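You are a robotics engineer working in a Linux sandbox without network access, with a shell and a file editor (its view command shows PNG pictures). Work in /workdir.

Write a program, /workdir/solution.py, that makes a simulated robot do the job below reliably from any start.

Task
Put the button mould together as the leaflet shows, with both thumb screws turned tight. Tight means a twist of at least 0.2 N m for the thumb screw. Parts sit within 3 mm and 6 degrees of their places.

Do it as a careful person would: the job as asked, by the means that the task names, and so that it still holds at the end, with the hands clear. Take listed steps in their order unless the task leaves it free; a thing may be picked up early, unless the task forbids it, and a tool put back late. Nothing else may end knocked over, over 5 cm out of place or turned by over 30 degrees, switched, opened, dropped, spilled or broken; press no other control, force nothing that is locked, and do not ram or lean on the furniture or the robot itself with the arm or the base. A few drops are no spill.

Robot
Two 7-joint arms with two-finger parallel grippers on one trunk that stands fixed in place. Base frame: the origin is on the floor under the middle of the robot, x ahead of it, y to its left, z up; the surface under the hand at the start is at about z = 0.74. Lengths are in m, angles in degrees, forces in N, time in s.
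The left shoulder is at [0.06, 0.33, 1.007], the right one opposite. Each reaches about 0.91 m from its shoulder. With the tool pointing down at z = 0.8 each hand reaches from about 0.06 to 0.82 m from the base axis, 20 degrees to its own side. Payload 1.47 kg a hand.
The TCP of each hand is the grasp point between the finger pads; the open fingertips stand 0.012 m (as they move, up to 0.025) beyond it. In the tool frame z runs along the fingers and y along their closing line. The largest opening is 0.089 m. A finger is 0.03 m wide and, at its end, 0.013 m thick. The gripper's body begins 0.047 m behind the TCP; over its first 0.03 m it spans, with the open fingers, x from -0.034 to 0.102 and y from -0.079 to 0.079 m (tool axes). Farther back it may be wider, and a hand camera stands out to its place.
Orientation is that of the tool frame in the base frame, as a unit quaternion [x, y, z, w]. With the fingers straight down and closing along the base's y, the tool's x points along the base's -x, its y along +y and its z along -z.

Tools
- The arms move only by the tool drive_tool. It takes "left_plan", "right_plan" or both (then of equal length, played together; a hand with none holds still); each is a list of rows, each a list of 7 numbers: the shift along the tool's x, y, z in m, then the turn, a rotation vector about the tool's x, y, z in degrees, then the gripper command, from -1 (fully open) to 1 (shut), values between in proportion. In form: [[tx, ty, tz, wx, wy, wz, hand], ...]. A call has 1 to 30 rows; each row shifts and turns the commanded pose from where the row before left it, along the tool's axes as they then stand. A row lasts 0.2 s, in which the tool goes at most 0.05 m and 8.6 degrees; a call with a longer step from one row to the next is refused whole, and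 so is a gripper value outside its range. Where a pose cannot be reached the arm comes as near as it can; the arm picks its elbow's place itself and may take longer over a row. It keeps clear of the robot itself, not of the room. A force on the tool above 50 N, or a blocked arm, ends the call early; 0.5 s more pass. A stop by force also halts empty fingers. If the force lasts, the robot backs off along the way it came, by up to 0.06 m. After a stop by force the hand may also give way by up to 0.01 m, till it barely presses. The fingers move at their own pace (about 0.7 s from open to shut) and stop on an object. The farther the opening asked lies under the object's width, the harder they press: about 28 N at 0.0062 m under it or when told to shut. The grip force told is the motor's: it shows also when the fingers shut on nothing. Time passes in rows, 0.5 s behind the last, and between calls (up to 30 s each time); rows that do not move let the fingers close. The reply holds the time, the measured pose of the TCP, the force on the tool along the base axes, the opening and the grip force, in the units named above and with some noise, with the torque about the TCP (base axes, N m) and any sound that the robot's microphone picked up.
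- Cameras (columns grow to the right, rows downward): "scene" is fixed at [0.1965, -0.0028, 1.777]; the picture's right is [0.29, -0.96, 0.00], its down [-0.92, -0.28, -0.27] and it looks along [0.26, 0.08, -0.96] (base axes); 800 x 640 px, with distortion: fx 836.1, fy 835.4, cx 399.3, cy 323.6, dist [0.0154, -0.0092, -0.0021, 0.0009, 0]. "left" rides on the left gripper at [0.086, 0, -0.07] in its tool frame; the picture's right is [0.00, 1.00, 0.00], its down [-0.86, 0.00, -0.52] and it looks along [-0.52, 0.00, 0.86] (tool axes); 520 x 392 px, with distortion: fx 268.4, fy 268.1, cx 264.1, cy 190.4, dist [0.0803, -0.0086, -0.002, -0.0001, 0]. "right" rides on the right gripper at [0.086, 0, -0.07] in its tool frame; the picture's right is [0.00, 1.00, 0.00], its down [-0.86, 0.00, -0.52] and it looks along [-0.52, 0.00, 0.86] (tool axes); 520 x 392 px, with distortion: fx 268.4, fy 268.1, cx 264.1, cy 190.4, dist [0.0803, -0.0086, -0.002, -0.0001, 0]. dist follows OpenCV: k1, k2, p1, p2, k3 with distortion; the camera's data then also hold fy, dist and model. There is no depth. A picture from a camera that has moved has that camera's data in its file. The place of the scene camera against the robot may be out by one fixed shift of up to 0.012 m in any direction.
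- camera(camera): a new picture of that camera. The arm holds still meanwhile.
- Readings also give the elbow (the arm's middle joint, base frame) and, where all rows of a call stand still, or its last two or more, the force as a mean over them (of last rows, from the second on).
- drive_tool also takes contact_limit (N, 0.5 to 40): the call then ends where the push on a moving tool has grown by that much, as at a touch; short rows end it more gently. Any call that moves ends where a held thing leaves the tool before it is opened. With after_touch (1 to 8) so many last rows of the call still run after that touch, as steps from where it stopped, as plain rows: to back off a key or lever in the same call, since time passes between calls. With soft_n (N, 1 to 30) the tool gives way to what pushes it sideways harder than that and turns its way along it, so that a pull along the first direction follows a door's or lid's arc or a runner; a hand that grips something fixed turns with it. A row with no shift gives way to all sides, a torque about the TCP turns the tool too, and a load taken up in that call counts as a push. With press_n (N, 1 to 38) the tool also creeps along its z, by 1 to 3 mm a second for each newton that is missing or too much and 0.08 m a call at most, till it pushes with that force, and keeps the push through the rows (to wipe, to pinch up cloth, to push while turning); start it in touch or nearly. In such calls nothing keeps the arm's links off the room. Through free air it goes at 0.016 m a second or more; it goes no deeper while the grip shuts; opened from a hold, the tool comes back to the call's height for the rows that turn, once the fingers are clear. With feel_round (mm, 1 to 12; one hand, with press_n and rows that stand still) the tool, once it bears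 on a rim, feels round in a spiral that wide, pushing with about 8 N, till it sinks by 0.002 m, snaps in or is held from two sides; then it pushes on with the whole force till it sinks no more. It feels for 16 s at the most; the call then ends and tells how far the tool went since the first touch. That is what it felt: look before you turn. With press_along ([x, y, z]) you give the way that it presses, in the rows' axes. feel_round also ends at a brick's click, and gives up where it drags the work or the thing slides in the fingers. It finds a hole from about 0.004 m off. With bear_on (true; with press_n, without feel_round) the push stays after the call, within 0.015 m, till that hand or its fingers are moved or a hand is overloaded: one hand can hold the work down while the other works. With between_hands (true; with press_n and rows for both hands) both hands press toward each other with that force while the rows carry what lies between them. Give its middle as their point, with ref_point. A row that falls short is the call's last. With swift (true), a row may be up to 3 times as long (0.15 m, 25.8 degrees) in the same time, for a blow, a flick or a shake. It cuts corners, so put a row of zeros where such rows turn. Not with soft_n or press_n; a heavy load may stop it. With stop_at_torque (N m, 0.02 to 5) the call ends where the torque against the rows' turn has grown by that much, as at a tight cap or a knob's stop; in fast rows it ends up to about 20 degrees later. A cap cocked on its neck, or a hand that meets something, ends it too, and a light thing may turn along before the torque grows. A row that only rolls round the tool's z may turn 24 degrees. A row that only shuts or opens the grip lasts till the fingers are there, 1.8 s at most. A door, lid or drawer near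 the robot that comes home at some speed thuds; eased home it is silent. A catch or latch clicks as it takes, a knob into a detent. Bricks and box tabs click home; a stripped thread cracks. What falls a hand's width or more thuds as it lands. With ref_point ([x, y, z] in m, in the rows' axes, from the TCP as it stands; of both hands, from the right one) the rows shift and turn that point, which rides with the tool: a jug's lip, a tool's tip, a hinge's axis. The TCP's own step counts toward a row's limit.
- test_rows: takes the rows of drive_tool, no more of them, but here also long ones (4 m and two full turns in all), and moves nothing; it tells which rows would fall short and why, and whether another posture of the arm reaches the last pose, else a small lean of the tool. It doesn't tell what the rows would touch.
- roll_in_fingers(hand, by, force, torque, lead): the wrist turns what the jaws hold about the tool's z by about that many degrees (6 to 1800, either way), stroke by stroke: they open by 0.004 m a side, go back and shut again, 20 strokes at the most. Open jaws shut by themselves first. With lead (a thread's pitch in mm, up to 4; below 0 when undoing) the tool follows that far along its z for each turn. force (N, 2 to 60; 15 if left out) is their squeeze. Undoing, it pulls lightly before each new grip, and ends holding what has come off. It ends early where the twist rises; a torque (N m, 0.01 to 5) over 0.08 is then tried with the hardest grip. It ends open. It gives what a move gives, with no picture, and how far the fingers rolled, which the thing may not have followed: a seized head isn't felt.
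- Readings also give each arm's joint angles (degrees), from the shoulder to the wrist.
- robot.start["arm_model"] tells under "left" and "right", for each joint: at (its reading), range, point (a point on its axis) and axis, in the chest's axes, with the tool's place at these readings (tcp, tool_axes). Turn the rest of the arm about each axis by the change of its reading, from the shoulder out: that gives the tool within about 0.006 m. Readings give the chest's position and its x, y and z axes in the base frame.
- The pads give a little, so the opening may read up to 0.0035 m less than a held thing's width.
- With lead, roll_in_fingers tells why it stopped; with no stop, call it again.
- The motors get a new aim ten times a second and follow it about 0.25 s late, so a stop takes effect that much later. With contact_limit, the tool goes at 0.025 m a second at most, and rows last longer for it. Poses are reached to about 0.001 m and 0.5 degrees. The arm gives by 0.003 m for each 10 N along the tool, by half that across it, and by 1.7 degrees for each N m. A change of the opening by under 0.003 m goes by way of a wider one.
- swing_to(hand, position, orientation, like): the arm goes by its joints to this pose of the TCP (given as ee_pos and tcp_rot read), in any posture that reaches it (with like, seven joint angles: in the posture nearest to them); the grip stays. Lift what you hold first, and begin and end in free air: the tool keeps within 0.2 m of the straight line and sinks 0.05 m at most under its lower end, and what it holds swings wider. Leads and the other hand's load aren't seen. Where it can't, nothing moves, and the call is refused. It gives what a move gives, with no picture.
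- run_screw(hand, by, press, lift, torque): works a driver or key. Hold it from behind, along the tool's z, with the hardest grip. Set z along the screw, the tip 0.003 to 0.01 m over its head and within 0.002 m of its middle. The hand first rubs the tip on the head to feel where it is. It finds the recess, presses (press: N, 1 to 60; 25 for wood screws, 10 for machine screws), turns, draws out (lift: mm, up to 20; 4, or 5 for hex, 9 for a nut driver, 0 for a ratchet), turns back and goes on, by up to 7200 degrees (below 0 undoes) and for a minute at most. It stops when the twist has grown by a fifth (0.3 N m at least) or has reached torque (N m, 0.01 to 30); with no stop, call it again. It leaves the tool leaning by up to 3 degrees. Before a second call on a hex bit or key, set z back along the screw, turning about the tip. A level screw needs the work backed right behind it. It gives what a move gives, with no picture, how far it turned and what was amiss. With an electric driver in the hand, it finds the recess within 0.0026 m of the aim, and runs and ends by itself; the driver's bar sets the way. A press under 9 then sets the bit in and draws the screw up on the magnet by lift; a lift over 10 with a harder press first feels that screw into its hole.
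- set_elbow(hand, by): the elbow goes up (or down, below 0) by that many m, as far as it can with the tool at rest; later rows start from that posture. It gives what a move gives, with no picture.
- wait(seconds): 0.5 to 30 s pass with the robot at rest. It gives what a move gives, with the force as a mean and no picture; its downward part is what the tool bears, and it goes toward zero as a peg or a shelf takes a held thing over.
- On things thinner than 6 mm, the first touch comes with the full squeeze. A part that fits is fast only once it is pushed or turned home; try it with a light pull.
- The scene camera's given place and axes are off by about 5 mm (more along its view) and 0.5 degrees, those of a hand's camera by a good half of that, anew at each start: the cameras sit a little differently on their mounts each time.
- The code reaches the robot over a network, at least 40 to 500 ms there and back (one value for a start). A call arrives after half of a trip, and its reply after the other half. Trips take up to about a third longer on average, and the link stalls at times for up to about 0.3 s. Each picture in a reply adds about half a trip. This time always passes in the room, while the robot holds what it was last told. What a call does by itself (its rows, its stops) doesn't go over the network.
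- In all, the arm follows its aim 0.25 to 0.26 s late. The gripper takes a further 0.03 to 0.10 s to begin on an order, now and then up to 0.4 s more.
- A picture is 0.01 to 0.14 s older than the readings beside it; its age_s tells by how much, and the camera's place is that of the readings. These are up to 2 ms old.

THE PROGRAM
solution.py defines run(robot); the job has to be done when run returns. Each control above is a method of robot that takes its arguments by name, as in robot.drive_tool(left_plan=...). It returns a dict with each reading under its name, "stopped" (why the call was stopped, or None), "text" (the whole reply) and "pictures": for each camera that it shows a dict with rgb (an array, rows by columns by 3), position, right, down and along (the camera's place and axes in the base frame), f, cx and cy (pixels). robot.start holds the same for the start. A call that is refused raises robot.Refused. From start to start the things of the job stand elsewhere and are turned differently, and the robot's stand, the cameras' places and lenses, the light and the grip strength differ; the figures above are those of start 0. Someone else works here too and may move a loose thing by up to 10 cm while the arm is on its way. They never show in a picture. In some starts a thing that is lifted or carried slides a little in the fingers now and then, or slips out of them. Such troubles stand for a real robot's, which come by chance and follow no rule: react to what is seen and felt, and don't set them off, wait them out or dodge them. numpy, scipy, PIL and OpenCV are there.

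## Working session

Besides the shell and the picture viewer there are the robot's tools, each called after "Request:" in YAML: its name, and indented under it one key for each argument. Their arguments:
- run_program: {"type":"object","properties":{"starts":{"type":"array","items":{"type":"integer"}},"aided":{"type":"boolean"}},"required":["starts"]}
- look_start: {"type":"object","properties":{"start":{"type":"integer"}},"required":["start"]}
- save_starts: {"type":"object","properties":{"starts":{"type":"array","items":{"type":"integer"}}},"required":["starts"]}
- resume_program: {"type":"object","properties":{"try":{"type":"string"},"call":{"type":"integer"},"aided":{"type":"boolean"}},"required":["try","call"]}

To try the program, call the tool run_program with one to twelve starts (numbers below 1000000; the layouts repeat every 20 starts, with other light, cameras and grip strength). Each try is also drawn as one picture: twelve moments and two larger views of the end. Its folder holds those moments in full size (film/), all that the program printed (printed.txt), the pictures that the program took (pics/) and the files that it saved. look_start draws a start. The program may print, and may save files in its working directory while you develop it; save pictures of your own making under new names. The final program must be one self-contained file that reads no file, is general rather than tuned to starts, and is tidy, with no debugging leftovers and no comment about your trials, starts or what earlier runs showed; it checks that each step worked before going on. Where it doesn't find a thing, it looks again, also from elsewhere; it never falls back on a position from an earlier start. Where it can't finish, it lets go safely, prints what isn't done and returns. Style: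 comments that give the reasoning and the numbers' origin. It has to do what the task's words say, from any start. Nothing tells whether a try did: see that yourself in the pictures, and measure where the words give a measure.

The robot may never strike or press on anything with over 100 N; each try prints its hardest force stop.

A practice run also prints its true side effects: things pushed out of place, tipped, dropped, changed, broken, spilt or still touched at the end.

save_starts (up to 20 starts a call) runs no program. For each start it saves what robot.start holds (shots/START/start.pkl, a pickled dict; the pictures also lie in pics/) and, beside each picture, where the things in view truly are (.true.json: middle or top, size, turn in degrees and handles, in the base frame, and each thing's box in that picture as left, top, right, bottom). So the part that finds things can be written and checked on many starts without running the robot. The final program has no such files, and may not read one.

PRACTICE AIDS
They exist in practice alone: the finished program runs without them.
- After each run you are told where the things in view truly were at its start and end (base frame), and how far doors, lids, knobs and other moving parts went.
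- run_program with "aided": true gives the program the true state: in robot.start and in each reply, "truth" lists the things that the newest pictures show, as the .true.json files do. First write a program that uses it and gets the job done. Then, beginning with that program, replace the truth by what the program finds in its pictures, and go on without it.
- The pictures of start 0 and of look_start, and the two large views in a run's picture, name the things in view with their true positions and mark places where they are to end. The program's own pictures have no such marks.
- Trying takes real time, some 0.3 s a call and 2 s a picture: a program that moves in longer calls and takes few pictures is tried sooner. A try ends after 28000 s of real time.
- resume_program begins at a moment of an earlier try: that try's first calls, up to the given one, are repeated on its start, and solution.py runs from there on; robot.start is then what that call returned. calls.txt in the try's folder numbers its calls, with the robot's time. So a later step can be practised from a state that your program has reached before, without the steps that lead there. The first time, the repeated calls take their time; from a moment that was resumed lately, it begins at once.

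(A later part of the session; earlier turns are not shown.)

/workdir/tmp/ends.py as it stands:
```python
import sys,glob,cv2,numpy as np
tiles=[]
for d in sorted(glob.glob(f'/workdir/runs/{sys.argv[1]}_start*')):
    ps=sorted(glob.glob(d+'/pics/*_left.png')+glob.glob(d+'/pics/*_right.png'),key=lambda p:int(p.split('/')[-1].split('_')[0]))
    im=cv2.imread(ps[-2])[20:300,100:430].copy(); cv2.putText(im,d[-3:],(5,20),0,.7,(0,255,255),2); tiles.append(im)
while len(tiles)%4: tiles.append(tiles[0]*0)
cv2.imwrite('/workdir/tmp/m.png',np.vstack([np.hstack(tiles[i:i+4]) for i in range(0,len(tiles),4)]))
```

Request:
run_program:
  starts: [130,131,132,133,134,135,136,137,138,139]

```text
start 130: the program ran to its end; ended at 957 s after 381 calls; force stops 0; side effects: none; picture: runs/034_start130/film.png
truly, at the start (base frame, m): guide pillar middle [0.552, 0.314, 0.778], turned 112.0 degrees; copper core middle [0.799, 0.271, 0.773], turned 43.0 degrees; die spring middle [0.742, 0.419, 0.751], turned 18.0 degrees; guide pillar middle [0.569, 0.27, 0.778], turned 112.0 degrees; copper core middle [0.443, 0.392, 0.773], turned 62.0 degrees; die spring middle [0.774, 0.219, 0.751], turned 37.0 degrees; guide pillar middle [0.586, 0.226, 0.778], turned 112.0 degrees; copper core middle [0.626, 0.423, 0.773], turned 115.0 degrees; die spring middle [0.681, 0.413, 0.751], turned -6.0 degrees; guide pillar middle [0.604, 0.183, 0.778], turned 112.0 degrees; copper core middle [0.487, 0.207, 0.773], turned 152.0 degrees; die spring middle [0.445, 0.286, 0.751], turned -138.0 degrees; brass locating pin middle [0.667, 0.041, 0.771], turned 91.0 degrees; stripper plate middle [0.662, -0.291, 0.777], turned -60.0 degrees; thumb screw middle [0.737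, 0.112, 0.75], turned -167.0 degrees; thumb screw middle [0.433, 0.101, 0.75], turned -16.0 degrees
truly, at the end (base frame, m): guide pillar middle [0.5, -0.076, 0.798], turned 75.0 degrees; copper core middle [0.564, -0.04, 0.793], turned 13.0 degrees; guide pillar middle [0.5, 0.056, 0.798], turned 90.0 degrees; copper core middle [0.516, 0.021, 0.793], turned -13.0 degrees; guide pillar middle [0.58, -0.076, 0.798], turned 89.0 degrees; copper core middle [0.516, -0.041, 0.793], turned 55.0 degrees; guide pillar middle [0.58, 0.056, 0.798], turned 90.0 degrees; copper core middle [0.564, 0.021, 0.793], turned 137.0 degrees; brass locating pin middle [0.496, -0.01, 0.791], turned 120.0 degrees; stripper plate middle [0.539, -0.01, 0.824], turned -90.0 degrees; thumb screw middle [0.54, -0.076, 0.812], turned 155.0 degrees; thumb screw middle [0.54, 0.056, 0.812], turned 119.0 degrees; tip cushion middle [0.5, -0.585, 0.747], turned 90.0 degrees; parts block middle [0.603, 0.259, 0.749], turned -68.0 degrees
The mould is assembled and both screws are tight.

start 131: the program ran to its end; ended at 1095 s after 429 calls; force stops 0; side effects: none; picture: runs/034_start131/film.png
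truly, at the start (base frame, m): guide pillar middle [0.322, 0.33, 0.778], turned 90.0 degrees; copper core middle [0.326, 0.131, 0.773], turned 179.0 degrees; die spring middle [0.392, 0.393, 0.751], turned -7.0 degrees; guide pillar middle [0.322, 0.283, 0.778], turned 90.0 degrees; copper core middle [0.413, 0.131, 0.773], turned 119.0 degrees; die spring middle [0.272, 0.166, 0.751], turned -178.0 degrees; guide pillar middle [0.322, 0.236, 0.778], turned 90.0 degrees; copper core middle [0.328, 0.395, 0.773], turned -129.0 degrees; die spring middle [0.479, 0.253, 0.751], turned -70.0 degrees; guide pillar middle [0.322, 0.189, 0.778], turned 90.0 degrees; die spring middle [0.395, -0.153, 0.751], turned 44.0 degrees; brass locating pin middle [0.51, -0.036, 0.771], turned 112.0 degrees; stripper plate middle [0.318, -0.286, 0.777], turned -66.0 degrees; thumb screw middle [0.557, 0.295, 0.75], turned -151.0 degrees; thumb screw middle [0.51, -0.28, 0.75], turned -64.0 degrees; parts block middle [0.51, -0.036, 0.76], turned -68.0 degrees
truly, at the end (base frame, m): guide pillar middle [0.3, -0.076, 0.798], turned 14.0 degrees; copper core middle [0.364, 0.021, 0.793], turned 169.0 degrees; die spring middle [0.3, -0.076, 0.791], turned -63.0 degrees; guide pillar middle [0.3, 0.056, 0.798], turned 35.0 degrees; copper core middle [0.364, -0.041, 0.793], turned 91.0 degrees; die spring middle [0.38, 0.056, 0.791], turned -133.0 degrees; guide pillar middle [0.38, -0.076, 0.798], turned 58.0 degrees; copper core middle [0.316, -0.041, 0.793], turned 127.0 degrees; die spring middle [0.3, 0.056, 0.791], turned -115.0 degrees; guide pillar middle [0.38, 0.056, 0.798], turned 13.0 degrees; copper core middle [0.316, 0.021, 0.793], turned -168.0 degrees; brass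 locating pin middle [0.296, -0.01, 0.791], turned 147.0 degrees; stripper plate middle [0.34, -0.01, 0.824], turned -89.0 degrees; thumb screw middle [0.34, 0.056, 0.812], turned 70.0 degrees; thumb screw middle [0.34, -0.076, 0.812], turned 26.0 degrees; empty jug shell middle [0.474, -0.602, 0.84], turned -70.0 degrees
While fitting core 3: stopped in row 5 (left hand): the held thing left the tool; the commanded pose is now the measured one.
The mould is assembled and both screws are tight.

start 132: the program ran to its end; ended at 924 s after 382 calls; force stops 0; side effects: none; picture: runs/034_start132/film.png
truly, at the start (base frame, m): guide pillar middle [0.422, 0.38, 0.778], turned 90.0 degrees; copper core middle [0.49, 0.178, 0.773], turned 5.0 degrees; die spring middle [0.531, 0.228, 0.751], turned 83.0 degrees; guide pillar middle [0.422, 0.333, 0.778], turned 90.0 degrees; copper core middle [0.571, 0.374, 0.773], turned -68.0 degrees; die spring middle [0.329, 0.092, 0.751], turned 32.0 degrees; guide pillar middle [0.422, 0.286, 0.778], turned 90.0 degrees; copper core middle [0.568, 0.461, 0.773], turned -72.0 degrees; die spring middle [0.388, 0.172, 0.751], turned -72.0 degrees; guide pillar middle [0.422, 0.239, 0.778], turned 90.0 degrees; copper core middle [0.338, -0.072, 0.773], turned 111.0 degrees; die spring middle [0.358, 0.238, 0.751], turned -151.0 degrees; brass locating pin middle [0.596, 0.018, 0.771], turned 83.0 degrees; stripper plate middle [0.507, -0.202, 0.777], turned -124.0 degrees; thumb screw middle [0.586, 0.102, 0.75], turned -49.0 degrees; thumb screw middle [0.581, 0.171, 0.75], turned 88.0 degrees
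truly, at the end (base frame, m): guide pillar middle [0.4, -0.026, 0.798], turned 30.0 degrees; copper core middle [0.464, 0.071, 0.793], turned -10.0 degrees; guide pillar middle [0.4, 0.106, 0.798], turned 82.0 degrees; copper core middle [0.416, 0.071, 0.793], turned -112.0 degrees; guide pillar middle [0.48, -0.026, 0.798], turned 58.0 degrees; copper core middle [0.416, 0.009, 0.793], turned -42.0 degrees; guide pillar middle [0.48, 0.106, 0.798], turned 60.0 degrees; copper core middle [0.464, 0.009, 0.793], turned 112.0 degrees; brass locating pin middle [0.396, 0.04, 0.791], turned 46.0 degrees; stripper plate middle [0.439, 0.041, 0.824], turned -90.0 degrees; thumb screw middle [0.44, -0.026, 0.812], turned -4.0 degrees; thumb screw middle [0.44, 0.106, 0.812], turned 63.0 degrees; tip cushion middle [0.4, -0.535, 0.747], turned 90.0 degrees; parts block middle [0.45, 0.31, 0.749], turned -90.0 degrees; empty jug shell middle [0.574, -0.552, 0.84], turned -70.0 degrees; centring ring middle [0.405, -0.65, 0.746], turned -60.0 degrees
The mould is assembled and both screws are tight.

start 133: the program ran to its end; ended at 938 s after 365 calls; force stops 0; side effects: none; picture: runs/034_start133/film.png
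truly, at the start (base frame, m): guide pillar middle [0.401, 0.274, 0.778], turned 92.0 degrees; copper core middle [0.557, 0.262, 0.773], turned -98.0 degrees; die spring middle [0.33, 0.229, 0.751], turned -104.0 degrees; guide pillar middle [0.403, 0.227, 0.778], turned 92.0 degrees; copper core middle [0.637, 0.241, 0.773], turned 168.0 degrees; die spring middle [0.538, 0.167, 0.751], turned -108.0 degrees; guide pillar middle [0.404, 0.18, 0.778], turned 92.0 degrees; copper core middle [0.615, 0.345, 0.773], turned 114.0 degrees; die spring middle [0.681, 0.326, 0.751], turned 56.0 degrees; guide pillar middle [0.405, 0.133, 0.778], turned 92.0 degrees; copper core middle [0.56, 0.374, 0.773], turned -21.0 degrees; die spring middle [0.41, 0.385, 0.751], turned -156.0 degrees; brass locating pin middle [0.578, 0.021, 0.771], turned 100.0 degrees; stripper plate middle [0.544, -0.28, 0.777], turned -100.0 degrees; thumb screw middle [0.32, 0.122, 0.749], turned 156.0 degrees; thumb screw middle [0.335, -0.074, 0.75], turned -2.0 degrees
truly, at the end (base frame, m): guide pillar middle [0.4, -0.076, 0.798], turned 43.0 degrees; copper core middle [0.464, 0.021, 0.793], turned -125.0 degrees; guide pillar middle [0.4, 0.056, 0.798], turned 60.0 degrees; copper core middle [0.464, -0.041, 0.793], turned 138.0 degrees; die spring middle [0.481, 0.056, 0.791], turned -125.0 degrees; guide pillar middle [0.48, -0.076, 0.798], turned 78.0 degrees; copper core middle [0.416, 0.021, 0.793], turned 69.0 degrees; guide pillar middle [0.48, 0.056, 0.798], turned 75.0 degrees; copper core middle [0.416, -0.041, 0.793], turned -81.0 degrees; die spring middle [0.4, 0.057, 0.791], turned 159.0 degrees; brass locating pin middle [0.396, -0.01, 0.791], turned 45.0 degrees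; stripper plate middle [0.439, -0.01, 0.824], turned -90.0 degrees; thumb screw middle [0.44, 0.056, 0.812], turned 72.0 degrees; thumb screw middle [0.44, -0.076, 0.812], turned 170.0 degrees; parts block middle [0.431, 0.205, 0.749], turned -88.0 degrees; tip cushion middle [0.4, -0.585, 0.747], turned 90.0 degrees
The mould is assembled and both screws are tight.

start 134: the program ran to its end; ended at 1213 s after 538 calls; force stops 0; side effects: none; picture: runs/034_start134/film.png
truly, at the start (base frame, m): guide pillar middle [0.372, 0.33, 0.778], turned 90.0 degrees; copper core middle [0.495, 0.334, 0.773], turned 27.0 degrees; die spring middle [0.483, 0.21, 0.751], turned -94.0 degrees; guide pillar middle [0.372, 0.283, 0.778], turned 90.0 degrees; copper core middle [0.509, 0.155, 0.773], turned 93.0 degrees; die spring middle [0.667, 0.382, 0.751], turned 112.0 degrees; guide pillar middle [0.372, 0.236, 0.778], turned 90.0 degrees; copper core middle [0.413, 0.428, 0.773], turned 110.0 degrees; die spring middle [0.547, 0.254, 0.751], turned 143.0 degrees; guide pillar middle [0.372, 0.189, 0.778], turned 90.0 degrees; copper core middle [0.515, 0.42, 0.773], turned -34.0 degrees; die spring middle [0.309, 0.231, 0.751], turned -84.0 degrees; brass locating pin middle [0.522, -0.034, 0.771], turned 85.0 degrees; stripper plate middle [0.459, -0.291, 0.777], turned -55.0 degrees; thumb screw middle [0.387, -0.145, 0.75], turned 91.0 degrees; thumb screw middle [0.378, 0.123, 0.75], turned -93.0 degrees
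truly, at the end (base frame, m): guide pillar middle [0.35, -0.076, 0.798], turned 0.0 degrees; copper core middle [0.414, -0.041, 0.793], turned -17.0 degrees; guide pillar middle [0.35, 0.056, 0.798], turned 70.0 degrees; copper core middle [0.414, 0.021, 0.793], turned 78.0 degrees; die spring middle [0.71, 0.477, 0.75], turned -108.0 degrees; guide pillar middle [0.43, -0.076, 0.798], turned 58.0 degrees; copper core middle [0.366, 0.021, 0.793], turned 36.0 degrees; die spring middle [0.349, 0.056, 0.791], turned 120.0 degrees; guide pillar middle [0.43, 0.056, 0.798], turned 30.0 degrees; copper core middle [0.366, -0.041, 0.793], turned -95.0 degrees; die spring middle [0.431, -0.076, 0.791], turned -129.0 degrees; brass locating pin middle [0.346, -0.01, 0.791], turned 124.0 degrees; stripper plate middle [0.459, -0.291, 0.777], turned -55.0 degrees; thumb screw middle [0.332, -0.188, 0.75], turned -91.0 degrees; thumb screw middle [0.593, 0.329, 0.749], turned -90.0 degrees; parts block middle [0.4, 0.26, 0.749], turned -90.0 degrees
While fitting spring 4: a swing of the left arm was stopped: stopped (left hand): the held thing left the tool; the commanded pose is now the measured one.
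While fitting spring 4: no spring is within reach.
While fitting spring 4: no spring is within reach.
While fitting spring 4: no spring is within reach.
While fitting spring 4: no spring is within reach.
While fitting spring 4: no spring is within reach.
While fitting spring 4: no spring is within reach.
Not done: fitting spring 4, fitting the stripper plate, fitting thumb screw 1, fitting thumb screw 2, tightening screw 1, tightening screw 2, trying screw 1 again, the final check.

start 135: the program ran to its end; ended at 974 s after 416 calls; force stops 0; side effects: none; picture: runs/034_start135/film.png
truly, at the start (base frame, m): guide pillar middle [0.508, 0.359, 0.778], turned 104.0 degrees; copper core middle [0.648, 0.131, 0.773], turned -2.0 degrees; die spring middle [0.803, 0.34, 0.751], turned 45.0 degrees; guide pillar middle [0.519, 0.313, 0.778], turned 104.0 degrees; copper core middle [0.676, 0.379, 0.773], turned -42.0 degrees; die spring middle [0.441, 0.276, 0.751], turned -141.0 degrees; guide pillar middle [0.53, 0.268, 0.778], turned 104.0 degrees; copper core middle [0.734, 0.144, 0.773], turned -59.0 degrees; die spring middle [0.498, 0.145, 0.751], turned -111.0 degrees; guide pillar middle [0.541, 0.222, 0.778], turned 104.0 degrees; copper core middle [0.751, 0.074, 0.773], turned 125.0 degrees; die spring middle [0.707, -0.105, 0.751], turned 40.0 degrees; brass locating pin middle [0.678, 0.005, 0.771], turned 96.0 degrees; stripper plate middle [0.528, -0.285, 0.777], turned -109.0 degrees; thumb screw middle [0.681, -0.218, 0.75], turned -175.0 degrees; thumb screw middle [0.555, -0.15, 0.75], turned -105.0 degrees
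truly, at the end (base frame, m): guide pillar middle [0.5, -0.076, 0.798], turned 45.0 degrees; copper core middle [0.564, 0.021, 0.793], turned -16.0 degrees; guide pillar middle [0.5, 0.056, 0.798], turned 75.0 degrees; copper core middle [0.516, -0.041, 0.793], turned -102.0 degrees; die spring middle [0.5, 0.056, 0.791], turned -126.0 degrees; guide pillar middle [0.58, -0.076, 0.798], turned 135.0 degrees; copper core middle [0.516, 0.021, 0.793], turned -74.0 degrees; die spring middle [0.579, 0.056, 0.791], turned -170.0 degrees; guide pillar middle [0.58, 0.056, 0.798], turned 105.0 degrees; copper core middle [0.564, -0.041, 0.793], turned 110.0 degrees; brass locating pin middle [0.496, -0.01, 0.791], turned -30.0 degrees; stripper plate middle [0.539, -0.01, 0.824], turned -90.0 degrees; thumb screw middle [0.54, 0.056, 0.812], turned -3.0 degrees; thumb screw middle [0.54, -0.076, 0.812], turned -44.0 degrees; plate rest middle [0.528, -0.285, 0.747], turned -109.0 degrees; parts block middle [0.552, 0.297, 0.749], turned -76.0 degrees
While fitting spring 3: the spring is not seen where it was.
The mould is assembled and both screws are tight.

start 136: the program ran to its end; ended at 1041 s after 409 calls; force stops 0; side effects: none; picture: runs/034_start136/film.png
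truly, at the start (base frame, m): guide pillar middle [0.359, 0.324, 0.778], turned 92.0 degrees; copper core middle [0.37, 0.425, 0.773], turned 154.0 degrees; die spring middle [0.281, 0.207, 0.751], turned -70.0 degrees; guide pillar middle [0.361, 0.277, 0.778], turned 92.0 degrees; copper core middle [0.634, 0.38, 0.773], turned 63.0 degrees; die spring middle [0.474, 0.22, 0.751], turned 12.0 degrees; guide pillar middle [0.363, 0.23, 0.778], turned 92.0 degrees; copper core middle [0.286, 0.274, 0.773], turned 74.0 degrees; die spring middle [0.647, 0.317, 0.751], turned 16.0 degrees; guide pillar middle [0.365, 0.183, 0.778], turned 92.0 degrees; copper core middle [0.609, 0.068, 0.773], turned 111.0 degrees; die spring middle [0.567, 0.341, 0.751], turned -154.0 degrees; brass locating pin middle [0.53, -0.036, 0.771], turned 91.0 degrees; stripper plate middle [0.518, -0.289, 0.777], turned -119.0 degrees; thumb screw middle [0.52, 0.108, 0.75], turned 110.0 degrees; thumb screw middle [0.582, -0.045, 0.75], turned -106.0 degrees
truly, at the end (base frame, m): guide pillar middle [0.35, -0.076, 0.798], turned 45.0 degrees; copper core middle [0.366, 0.021, 0.793], turned 79.0 degrees; guide pillar middle [0.35, 0.056, 0.798], turned 57.0 degrees; copper core middle [0.366, -0.041, 0.793], turned 3.0 degrees; die spring middle [0.43, 0.056, 0.791], turned -62.0 degrees; guide pillar middle [0.43, -0.076, 0.798], turned 75.0 degrees; copper core middle [0.414, -0.041, 0.793], turned 44.0 degrees; die spring middle [0.351, -0.075, 0.791], turned -57.0 degrees; guide pillar middle [0.43, 0.056, 0.798], turned 30.0 degrees; copper core middle [0.414, 0.021, 0.793], turned 96.0 degrees; die spring middle [0.35, 0.057, 0.791], turned 159.0 degrees; brass locating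 pin middle [0.346, -0.009, 0.791], turned 146.0 degrees; stripper plate middle [0.39, -0.009, 0.824], turned -90.0 degrees; thumb screw middle [0.39, 0.056, 0.812], turned 29.0 degrees; thumb screw middle [0.39, -0.076, 0.812], turned -129.0 degrees; parts block middle [0.39, 0.255, 0.749], turned -88.0 degrees
The mould is assembled and both screws are tight.

start 137: the program ran to its end; ended at 1269 s after 474 calls; force stops 0; side effects: none; picture: runs/034_start137/film.png
truly, at the start (base frame, m): guide pillar middle [0.368, 0.364, 0.778], turned 77.0 degrees; copper core middle [0.645, 0.393, 0.773], turned -98.0 degrees; die spring middle [0.255, 0.409, 0.751], turned -107.0 degrees; guide pillar middle [0.357, 0.318, 0.778], turned 77.0 degrees; copper core middle [0.567, 0.308, 0.773], turned 171.0 degrees; die spring middle [0.412, 0.425, 0.751], turned -94.0 degrees; guide pillar middle [0.346, 0.272, 0.778], turned 77.0 degrees; copper core middle [0.461, 0.147, 0.773], turned -163.0 degrees; die spring middle [0.489, 0.309, 0.751], turned 15.0 degrees; guide pillar middle [0.336, 0.227, 0.778], turned 77.0 degrees; copper core middle [0.484, 0.223, 0.773], turned 91.0 degrees; die spring middle [0.245, 0.081, 0.751], turned 161.0 degrees; brass locating pin middle [0.487, -0.045, 0.771], turned 86.0 degrees; stripper plate middle [0.427, -0.277, 0.777], turned -56.0 degrees; thumb screw middle [0.26, 0.247, 0.75], turned -9.0 degrees; thumb screw middle [0.259, 0.144, 0.75], turned -88.0 degrees
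truly, at the end (base frame, m): guide pillar middle [0.3, -0.076, 0.798], turned 1.0 degrees; copper core middle [0.316, -0.041, 0.793], turned 157.0 degrees; guide pillar middle [0.3, 0.056, 0.798], turned 32.0 degrees; copper core middle [0.317, 0.022, 0.793], turned 124.0 degrees; die spring middle [0.3, -0.076, 0.791], turned -169.0 degrees; guide pillar middle [0.38, -0.076, 0.798], turned 47.0 degrees; copper core middle [0.364, 0.021, 0.793], turned -178.0 degrees; guide pillar middle [0.38, 0.056, 0.798], turned -1.0 degrees; copper core middle [0.364, -0.04, 0.793], turned 59.0 degrees; brass locating pin middle [0.296, -0.01, 0.791], turned 121.0 degrees; stripper plate middle [0.34, -0.01, 0.824], turned -89.0 degrees; thumb screw middle [0.34, -0.076, 0.812], turned 86.0 degrees; thumb screw middle [0.34, 0.056, 0.812], turned 12.0 degrees; empty jug shell middle [0.474, -0.602, 0.84], turned -70.0 degrees; parts block middle [0.378, 0.289, 0.749], turned -104.0 degrees; tip cushion middle [0.3, -0.585, 0.747], turned 90.0 degrees
While fitting core 3: stopped in row 5 (left hand): the held thing left the tool; the commanded pose is now the measured one.
While fitting spring 2: a swing of the left arm was stopped: stopped (left hand): the held thing left the tool; the commanded pose is now the measured one.
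While fitting spring 2: the spring is not seen where it was.
The mould is assembled and both screws are tight.

start 138: the program ran to its end; ended at 967 s after 388 calls; force stops 0; side effects: none; picture: runs/034_start138/film.png
truly, at the start (base frame, m): guide pillar middle [0.431, 0.349, 0.778], turned 92.0 degrees; copper core middle [0.646, 0.191, 0.773], turned -28.0 degrees; die spring middle [0.636, 0.119, 0.751], turned -4.0 degrees; guide pillar middle [0.432, 0.302, 0.778], turned 92.0 degrees; copper core middle [0.682, 0.308, 0.773], turned -34.0 degrees; die spring middle [0.493, 0.136, 0.751], turned 17.0 degrees; guide pillar middle [0.434, 0.255, 0.778], turned 92.0 degrees; copper core middle [0.57, 0.408, 0.773], turned 106.0 degrees; die spring middle [0.618, 0.033, 0.751], turned -170.0 degrees; guide pillar middle [0.435, 0.208, 0.778], turned 92.0 degrees; copper core middle [0.445, 0.127, 0.773], turned 98.0 degrees; die spring middle [0.591, 0.325, 0.751], turned 8.0 degrees; brass locating pin middle [0.568, 0.021, 0.771], turned 90.0 degrees; stripper plate middle [0.491, -0.315, 0.777], turned -96.0 degrees; thumb screw middle [0.358, 0.203, 0.749], turned 153.0 degrees; thumb screw middle [0.641, -0.062, 0.75], turned 148.0 degrees
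truly, at the end (base frame, m): guide pillar middle [0.4, -0.076, 0.798], turned 31.0 degrees; copper core middle [0.464, -0.041, 0.793], turned -57.0 degrees; die spring middle [0.4, 0.056, 0.791], turned -33.0 degrees; guide pillar middle [0.4, 0.056, 0.798], turned 58.0 degrees; copper core middle [0.416, 0.021, 0.793], turned -64.0 degrees; die spring middle [0.48, 0.056, 0.791], turned -16.0 degrees; guide pillar middle [0.48, -0.076, 0.798], turned 75.0 degrees; copper core middle [0.416, -0.041, 0.793], turned 31.0 degrees; guide pillar middle [0.48, 0.056, 0.798], turned 60.0 degrees; copper core middle [0.464, 0.021, 0.793], turned 82.0 degrees; brass locating pin middle [0.396, -0.01, 0.791], turned 104.0 degrees; stripper plate middle [0.44, -0.01, 0.824], turned -90.0 degrees; thumb screw middle [0.44, 0.056, 0.812], turned 103.0 degrees; thumb screw middle [0.44, -0.076, 0.812], turned 4.0 degrees; parts block middle [0.461, 0.28, 0.749], turned -88.0 degrees; tip cushion middle [0.4, -0.585, 0.747], turned 90.0 degrees
The mould is assembled and both screws are tight.

start 139: the program ran to its end; ended at 1004 s after 405 calls; force stops 0; side effects: none; picture: runs/034_start139/film.png
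truly, at the start (base frame, m): guide pillar middle [0.422, 0.33, 0.778], turned 90.0 degrees; copper core middle [0.56, 0.312, 0.773], turned -88.0 degrees; die spring middle [0.35, 0.399, 0.751], turned -146.0 degrees; guide pillar middle [0.422, 0.283, 0.778], turned 90.0 degrees; copper core middle [0.77, 0.191, 0.773], turned -160.0 degrees; die spring middle [0.639, 0.048, 0.751], turned -75.0 degrees; guide pillar middle [0.422, 0.236, 0.778], turned 90.0 degrees; copper core middle [0.337, 0.186, 0.773], turned 75.0 degrees; die spring middle [0.433, 0.125, 0.751], turned -65.0 degrees; guide pillar middle [0.422, 0.189, 0.778], turned 90.0 degrees; copper core middle [0.621, 0.131, 0.773], turned 173.0 degrees; die spring middle [0.649, -0.103, 0.751], turned -90.0 degrees; brass locating pin middle [0.574, -0.007, 0.771], turned 85.0 degrees; stripper plate middle [0.507, -0.234, 0.777], turned -99.0 degrees; thumb screw middle [0.639, -0.158, 0.75], turned 62.0 degrees; thumb screw middle [0.635, 0.258, 0.75], turned -120.0 degrees
truly, at the end (base frame, m): guide pillar middle [0.4, -0.076, 0.798], turned 45.0 degrees; copper core middle [0.416, 0.021, 0.793], turned -134.0 degrees; guide pillar middle [0.4, 0.056, 0.798], turned 60.0 degrees; copper core middle [0.416, -0.041, 0.793], turned 95.0 degrees; guide pillar middle [0.48, -0.076, 0.798], turned 76.0 degrees; copper core middle [0.464, -0.041, 0.793], turned 45.0 degrees; guide pillar middle [0.48, 0.056, 0.798], turned 30.0 degrees; copper core middle [0.464, 0.021, 0.793], turned 158.0 degrees; brass locating pin middle [0.396, -0.01, 0.791], turned 135.0 degrees; stripper plate middle [0.44, -0.01, 0.824], turned -90.0 degrees; thumb screw middle [0.44, 0.056, 0.812], turned -14.0 degrees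; thumb screw middle [0.44, -0.076, 0.812], turned -127.0 degrees; parts block middle [0.45, 0.26, 0.749], turned -90.0 degrees; tip cushion middle [0.4, -0.585, 0.747], turned 90.0 degrees; plate rest middle [0.507, -0.234, 0.747], turned -99.0 degrees; centring ring middle [0.405, -0.7, 0.746], turned -60.0 degrees
The mould is assembled and both screws are tight.
```

```bash
cd /workdir; cmp solution.py tmp/solution_v3.py && echo same; ls runs | tail -15; ls runs/034_start134; tail -40 runs/034_start134/printed.txt; python3 tmp/ends.py 034
```

```text
same
030_start236
031_start227
032_start220
033_start241
033_start261
034_start130
034_start131
034_start132
034_start133
034_start134
034_start135
034_start136
034_start137
034_start138
034_start139
calls.txt
film
film.png
pics
printed.txt
solution.py
While fitting spring 4: a swing of the left arm was stopped: stopped (left hand): the held thing left the tool; the commanded pose is now the measured one.
While fitting spring 4: no spring is within reach.
While fitting spring 4: no spring is within reach.
While fitting spring 4: no spring is within reach.
While fitting spring 4: no spring is within reach.
While fitting spring 4: no spring is within reach.
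While fitting spring 4: no spring is within reach.
Not done: fitting spring 4, fitting the stripper plate, fitting thumb screw 1, fitting thumb screw 2, tightening screw 1, tightening screw 2, trying screw 1 again, the final check.
```

View /workdir/tmp/m.png

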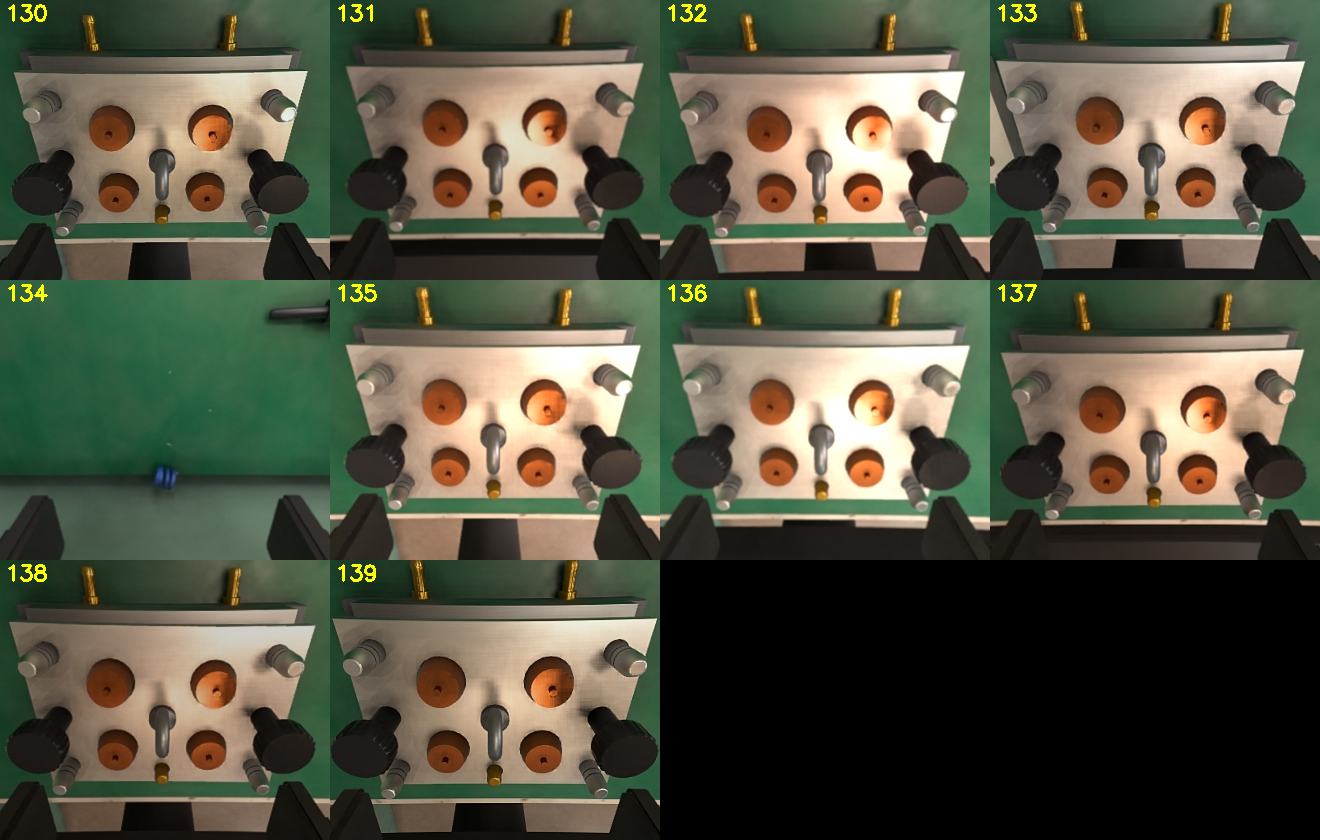

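View /workdir/runs/034_start134/film.png

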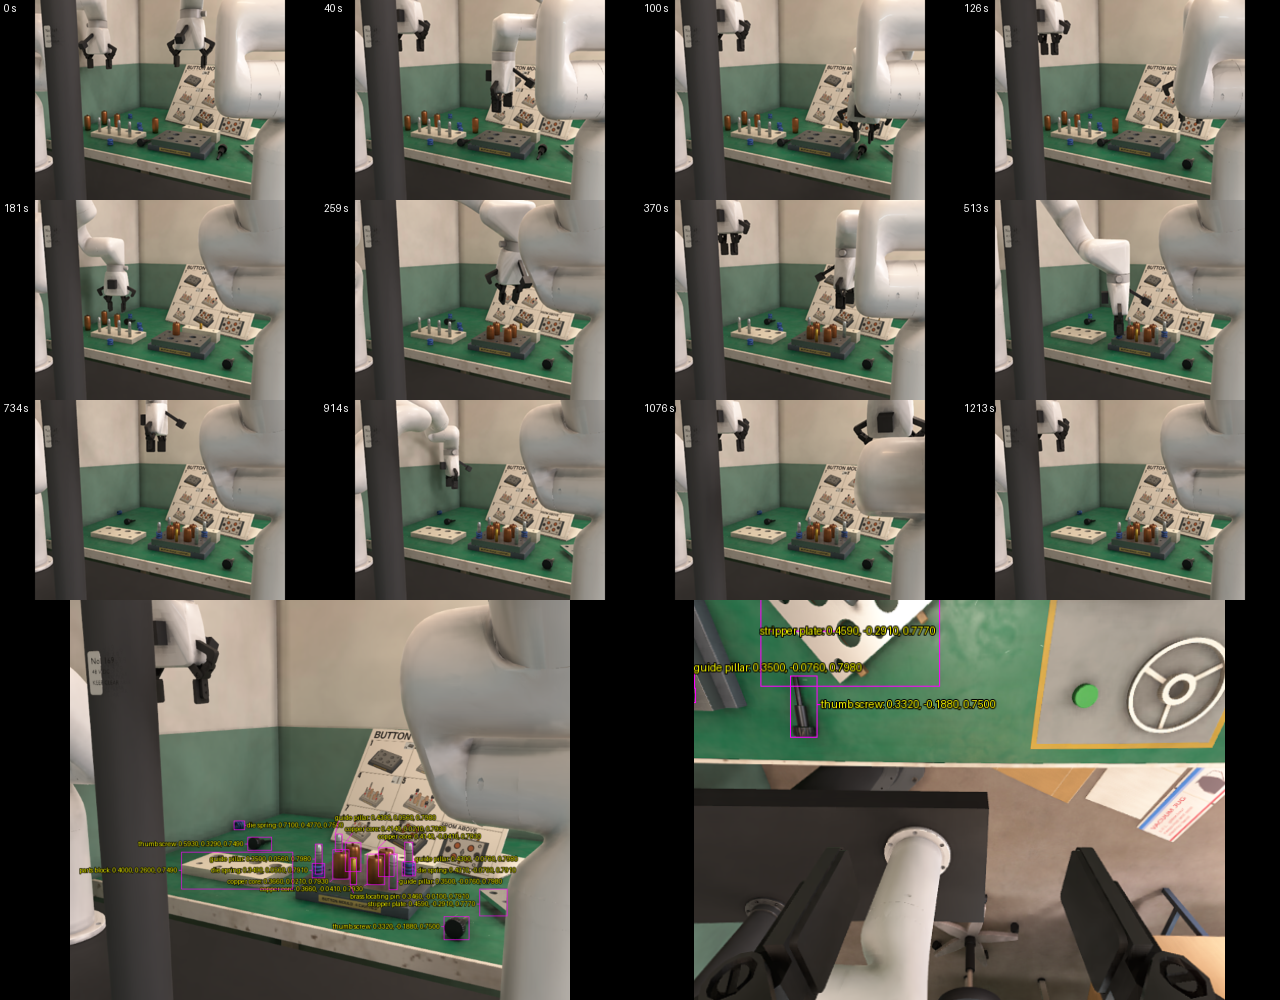

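```bash
cd /workdir; ls runs/034_start134/pics | tail -30; tail -40 runs/034_start134/calls.txt | cut -c1-200; ls src tmp | head -100
```

```text
554_left.json
554_left.png
556_left.json
556_left.png
558_left.json
558_left.png
561_left.json
561_left.png
563_left.json
563_left.png
565_left.json
565_left.png
567_left.json
567_left.png
571_right.json
571_right.png
573_right.json
573_right.png
575_right.json
575_right.png
577_right.json
577_right.png
579_right.json
579_right.png
581_right.json
581_right.png
585_left.json
585_left.png
587_left.json
587_left.png
499 1105.1 s swing_to
500 1105.2 s camera
501 1107.4 s swing_to
502 1107.5 s camera
503 1119.9 s swing_to
504 1120.1 s camera
505 1121.8 s swing_to
506 1121.9 s camera
507 1123.9 s swing_to
508 1125.5 s swing_to
509 1125.7 s camera
510 1127.4 s swing_to
511 1127.5 s camera
512 1129.1 s swing_to
513 1129.2 s camera
514 1131.8 s swing_to
515 1132.0 s camera
516 1133.8 s swing_to
517 1135.6 s swing_to
518 1135.7 s camera
519 1138.4 s swing_to
520 1138.6 s camera
521 1140.6 s swing_to
522 1140.7 s camera
523 1142.8 s swing_to
524 1142.9 s camera
525 1144.7 s swing_to
526 1144.8 s camera
527 1147.0 s swing_to
528 1147.2 s camera
529 1168.9 s swing_to
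530 1171.6 s swing_to
531 1174.2 s swing_to
532 1174.3 s camera
533 1177.2 s swing_to
534 1177.3 s camera
535 1208.2 s drive_tool
536 1209.0 s drive_tool
537 1211.0 s swing_to
538 1212.7 s swing_to
src:
a_base.py
b_things.py
c_arm.py
d_room.py
e_plan.py
f_view.py
g_find.py
h_stray.py
i_hands.py
j_survey.py
k_job.py

tmp:
a.png
after.txt
after2.txt
after3.txt
after4.txt
after5.txt
before.txt
black.pkl
built.py
calls.py
close_021_start106.pkl
close_021_start117.pkl
close_022_start200.pkl
close_022_start201.pkl
close_022_start202.pkl
close_022_start203.pkl
close_022_start204.pkl
close_022_start205.pkl
close_022_start206.pkl
close_022_start207.pkl
close_022_start208.pkl
close_022_start209.pkl
close_024_start201.pkl
close_024_start210.pkl
close_024_start211.pkl
close_024_start212.pkl
close_024_start213.pkl
close_024_start214.pkl
close_024_start215.pkl
close_024_start217.pkl
close_025_start200.pkl
close_025_start213.pkl
close_025_start215.pkl
close_026_start200.pkl
close_026_start213.pkl
close_026_start215.pkl
close_027_start223.pkl
close_027_start224.pkl
corr.npy
drift.pkl
dropdata.py
e1.py
e10.py
e11.py
e12.py
e13.py
e14.py
e15.py
e16.py
e17.py
e18.py
e19.py
e2.py
e20.py
e21.py
e22.py
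e3.py
e4.py
e5.py
e6.py
e7.py
e8.py
e9.py
ed.py
end119.png
ends.py
f0.pkl
f1.pkl
inject.py
inject2.py
inject3.py
inject5.py
inject6.py
leaf.png
log.pkl
m.png
m2.png
m220a.png
m222.png
m223.png
mk.py
mkbench.py
mkheld.py
mkresume.py
mon.py
mounts0.pkl
```

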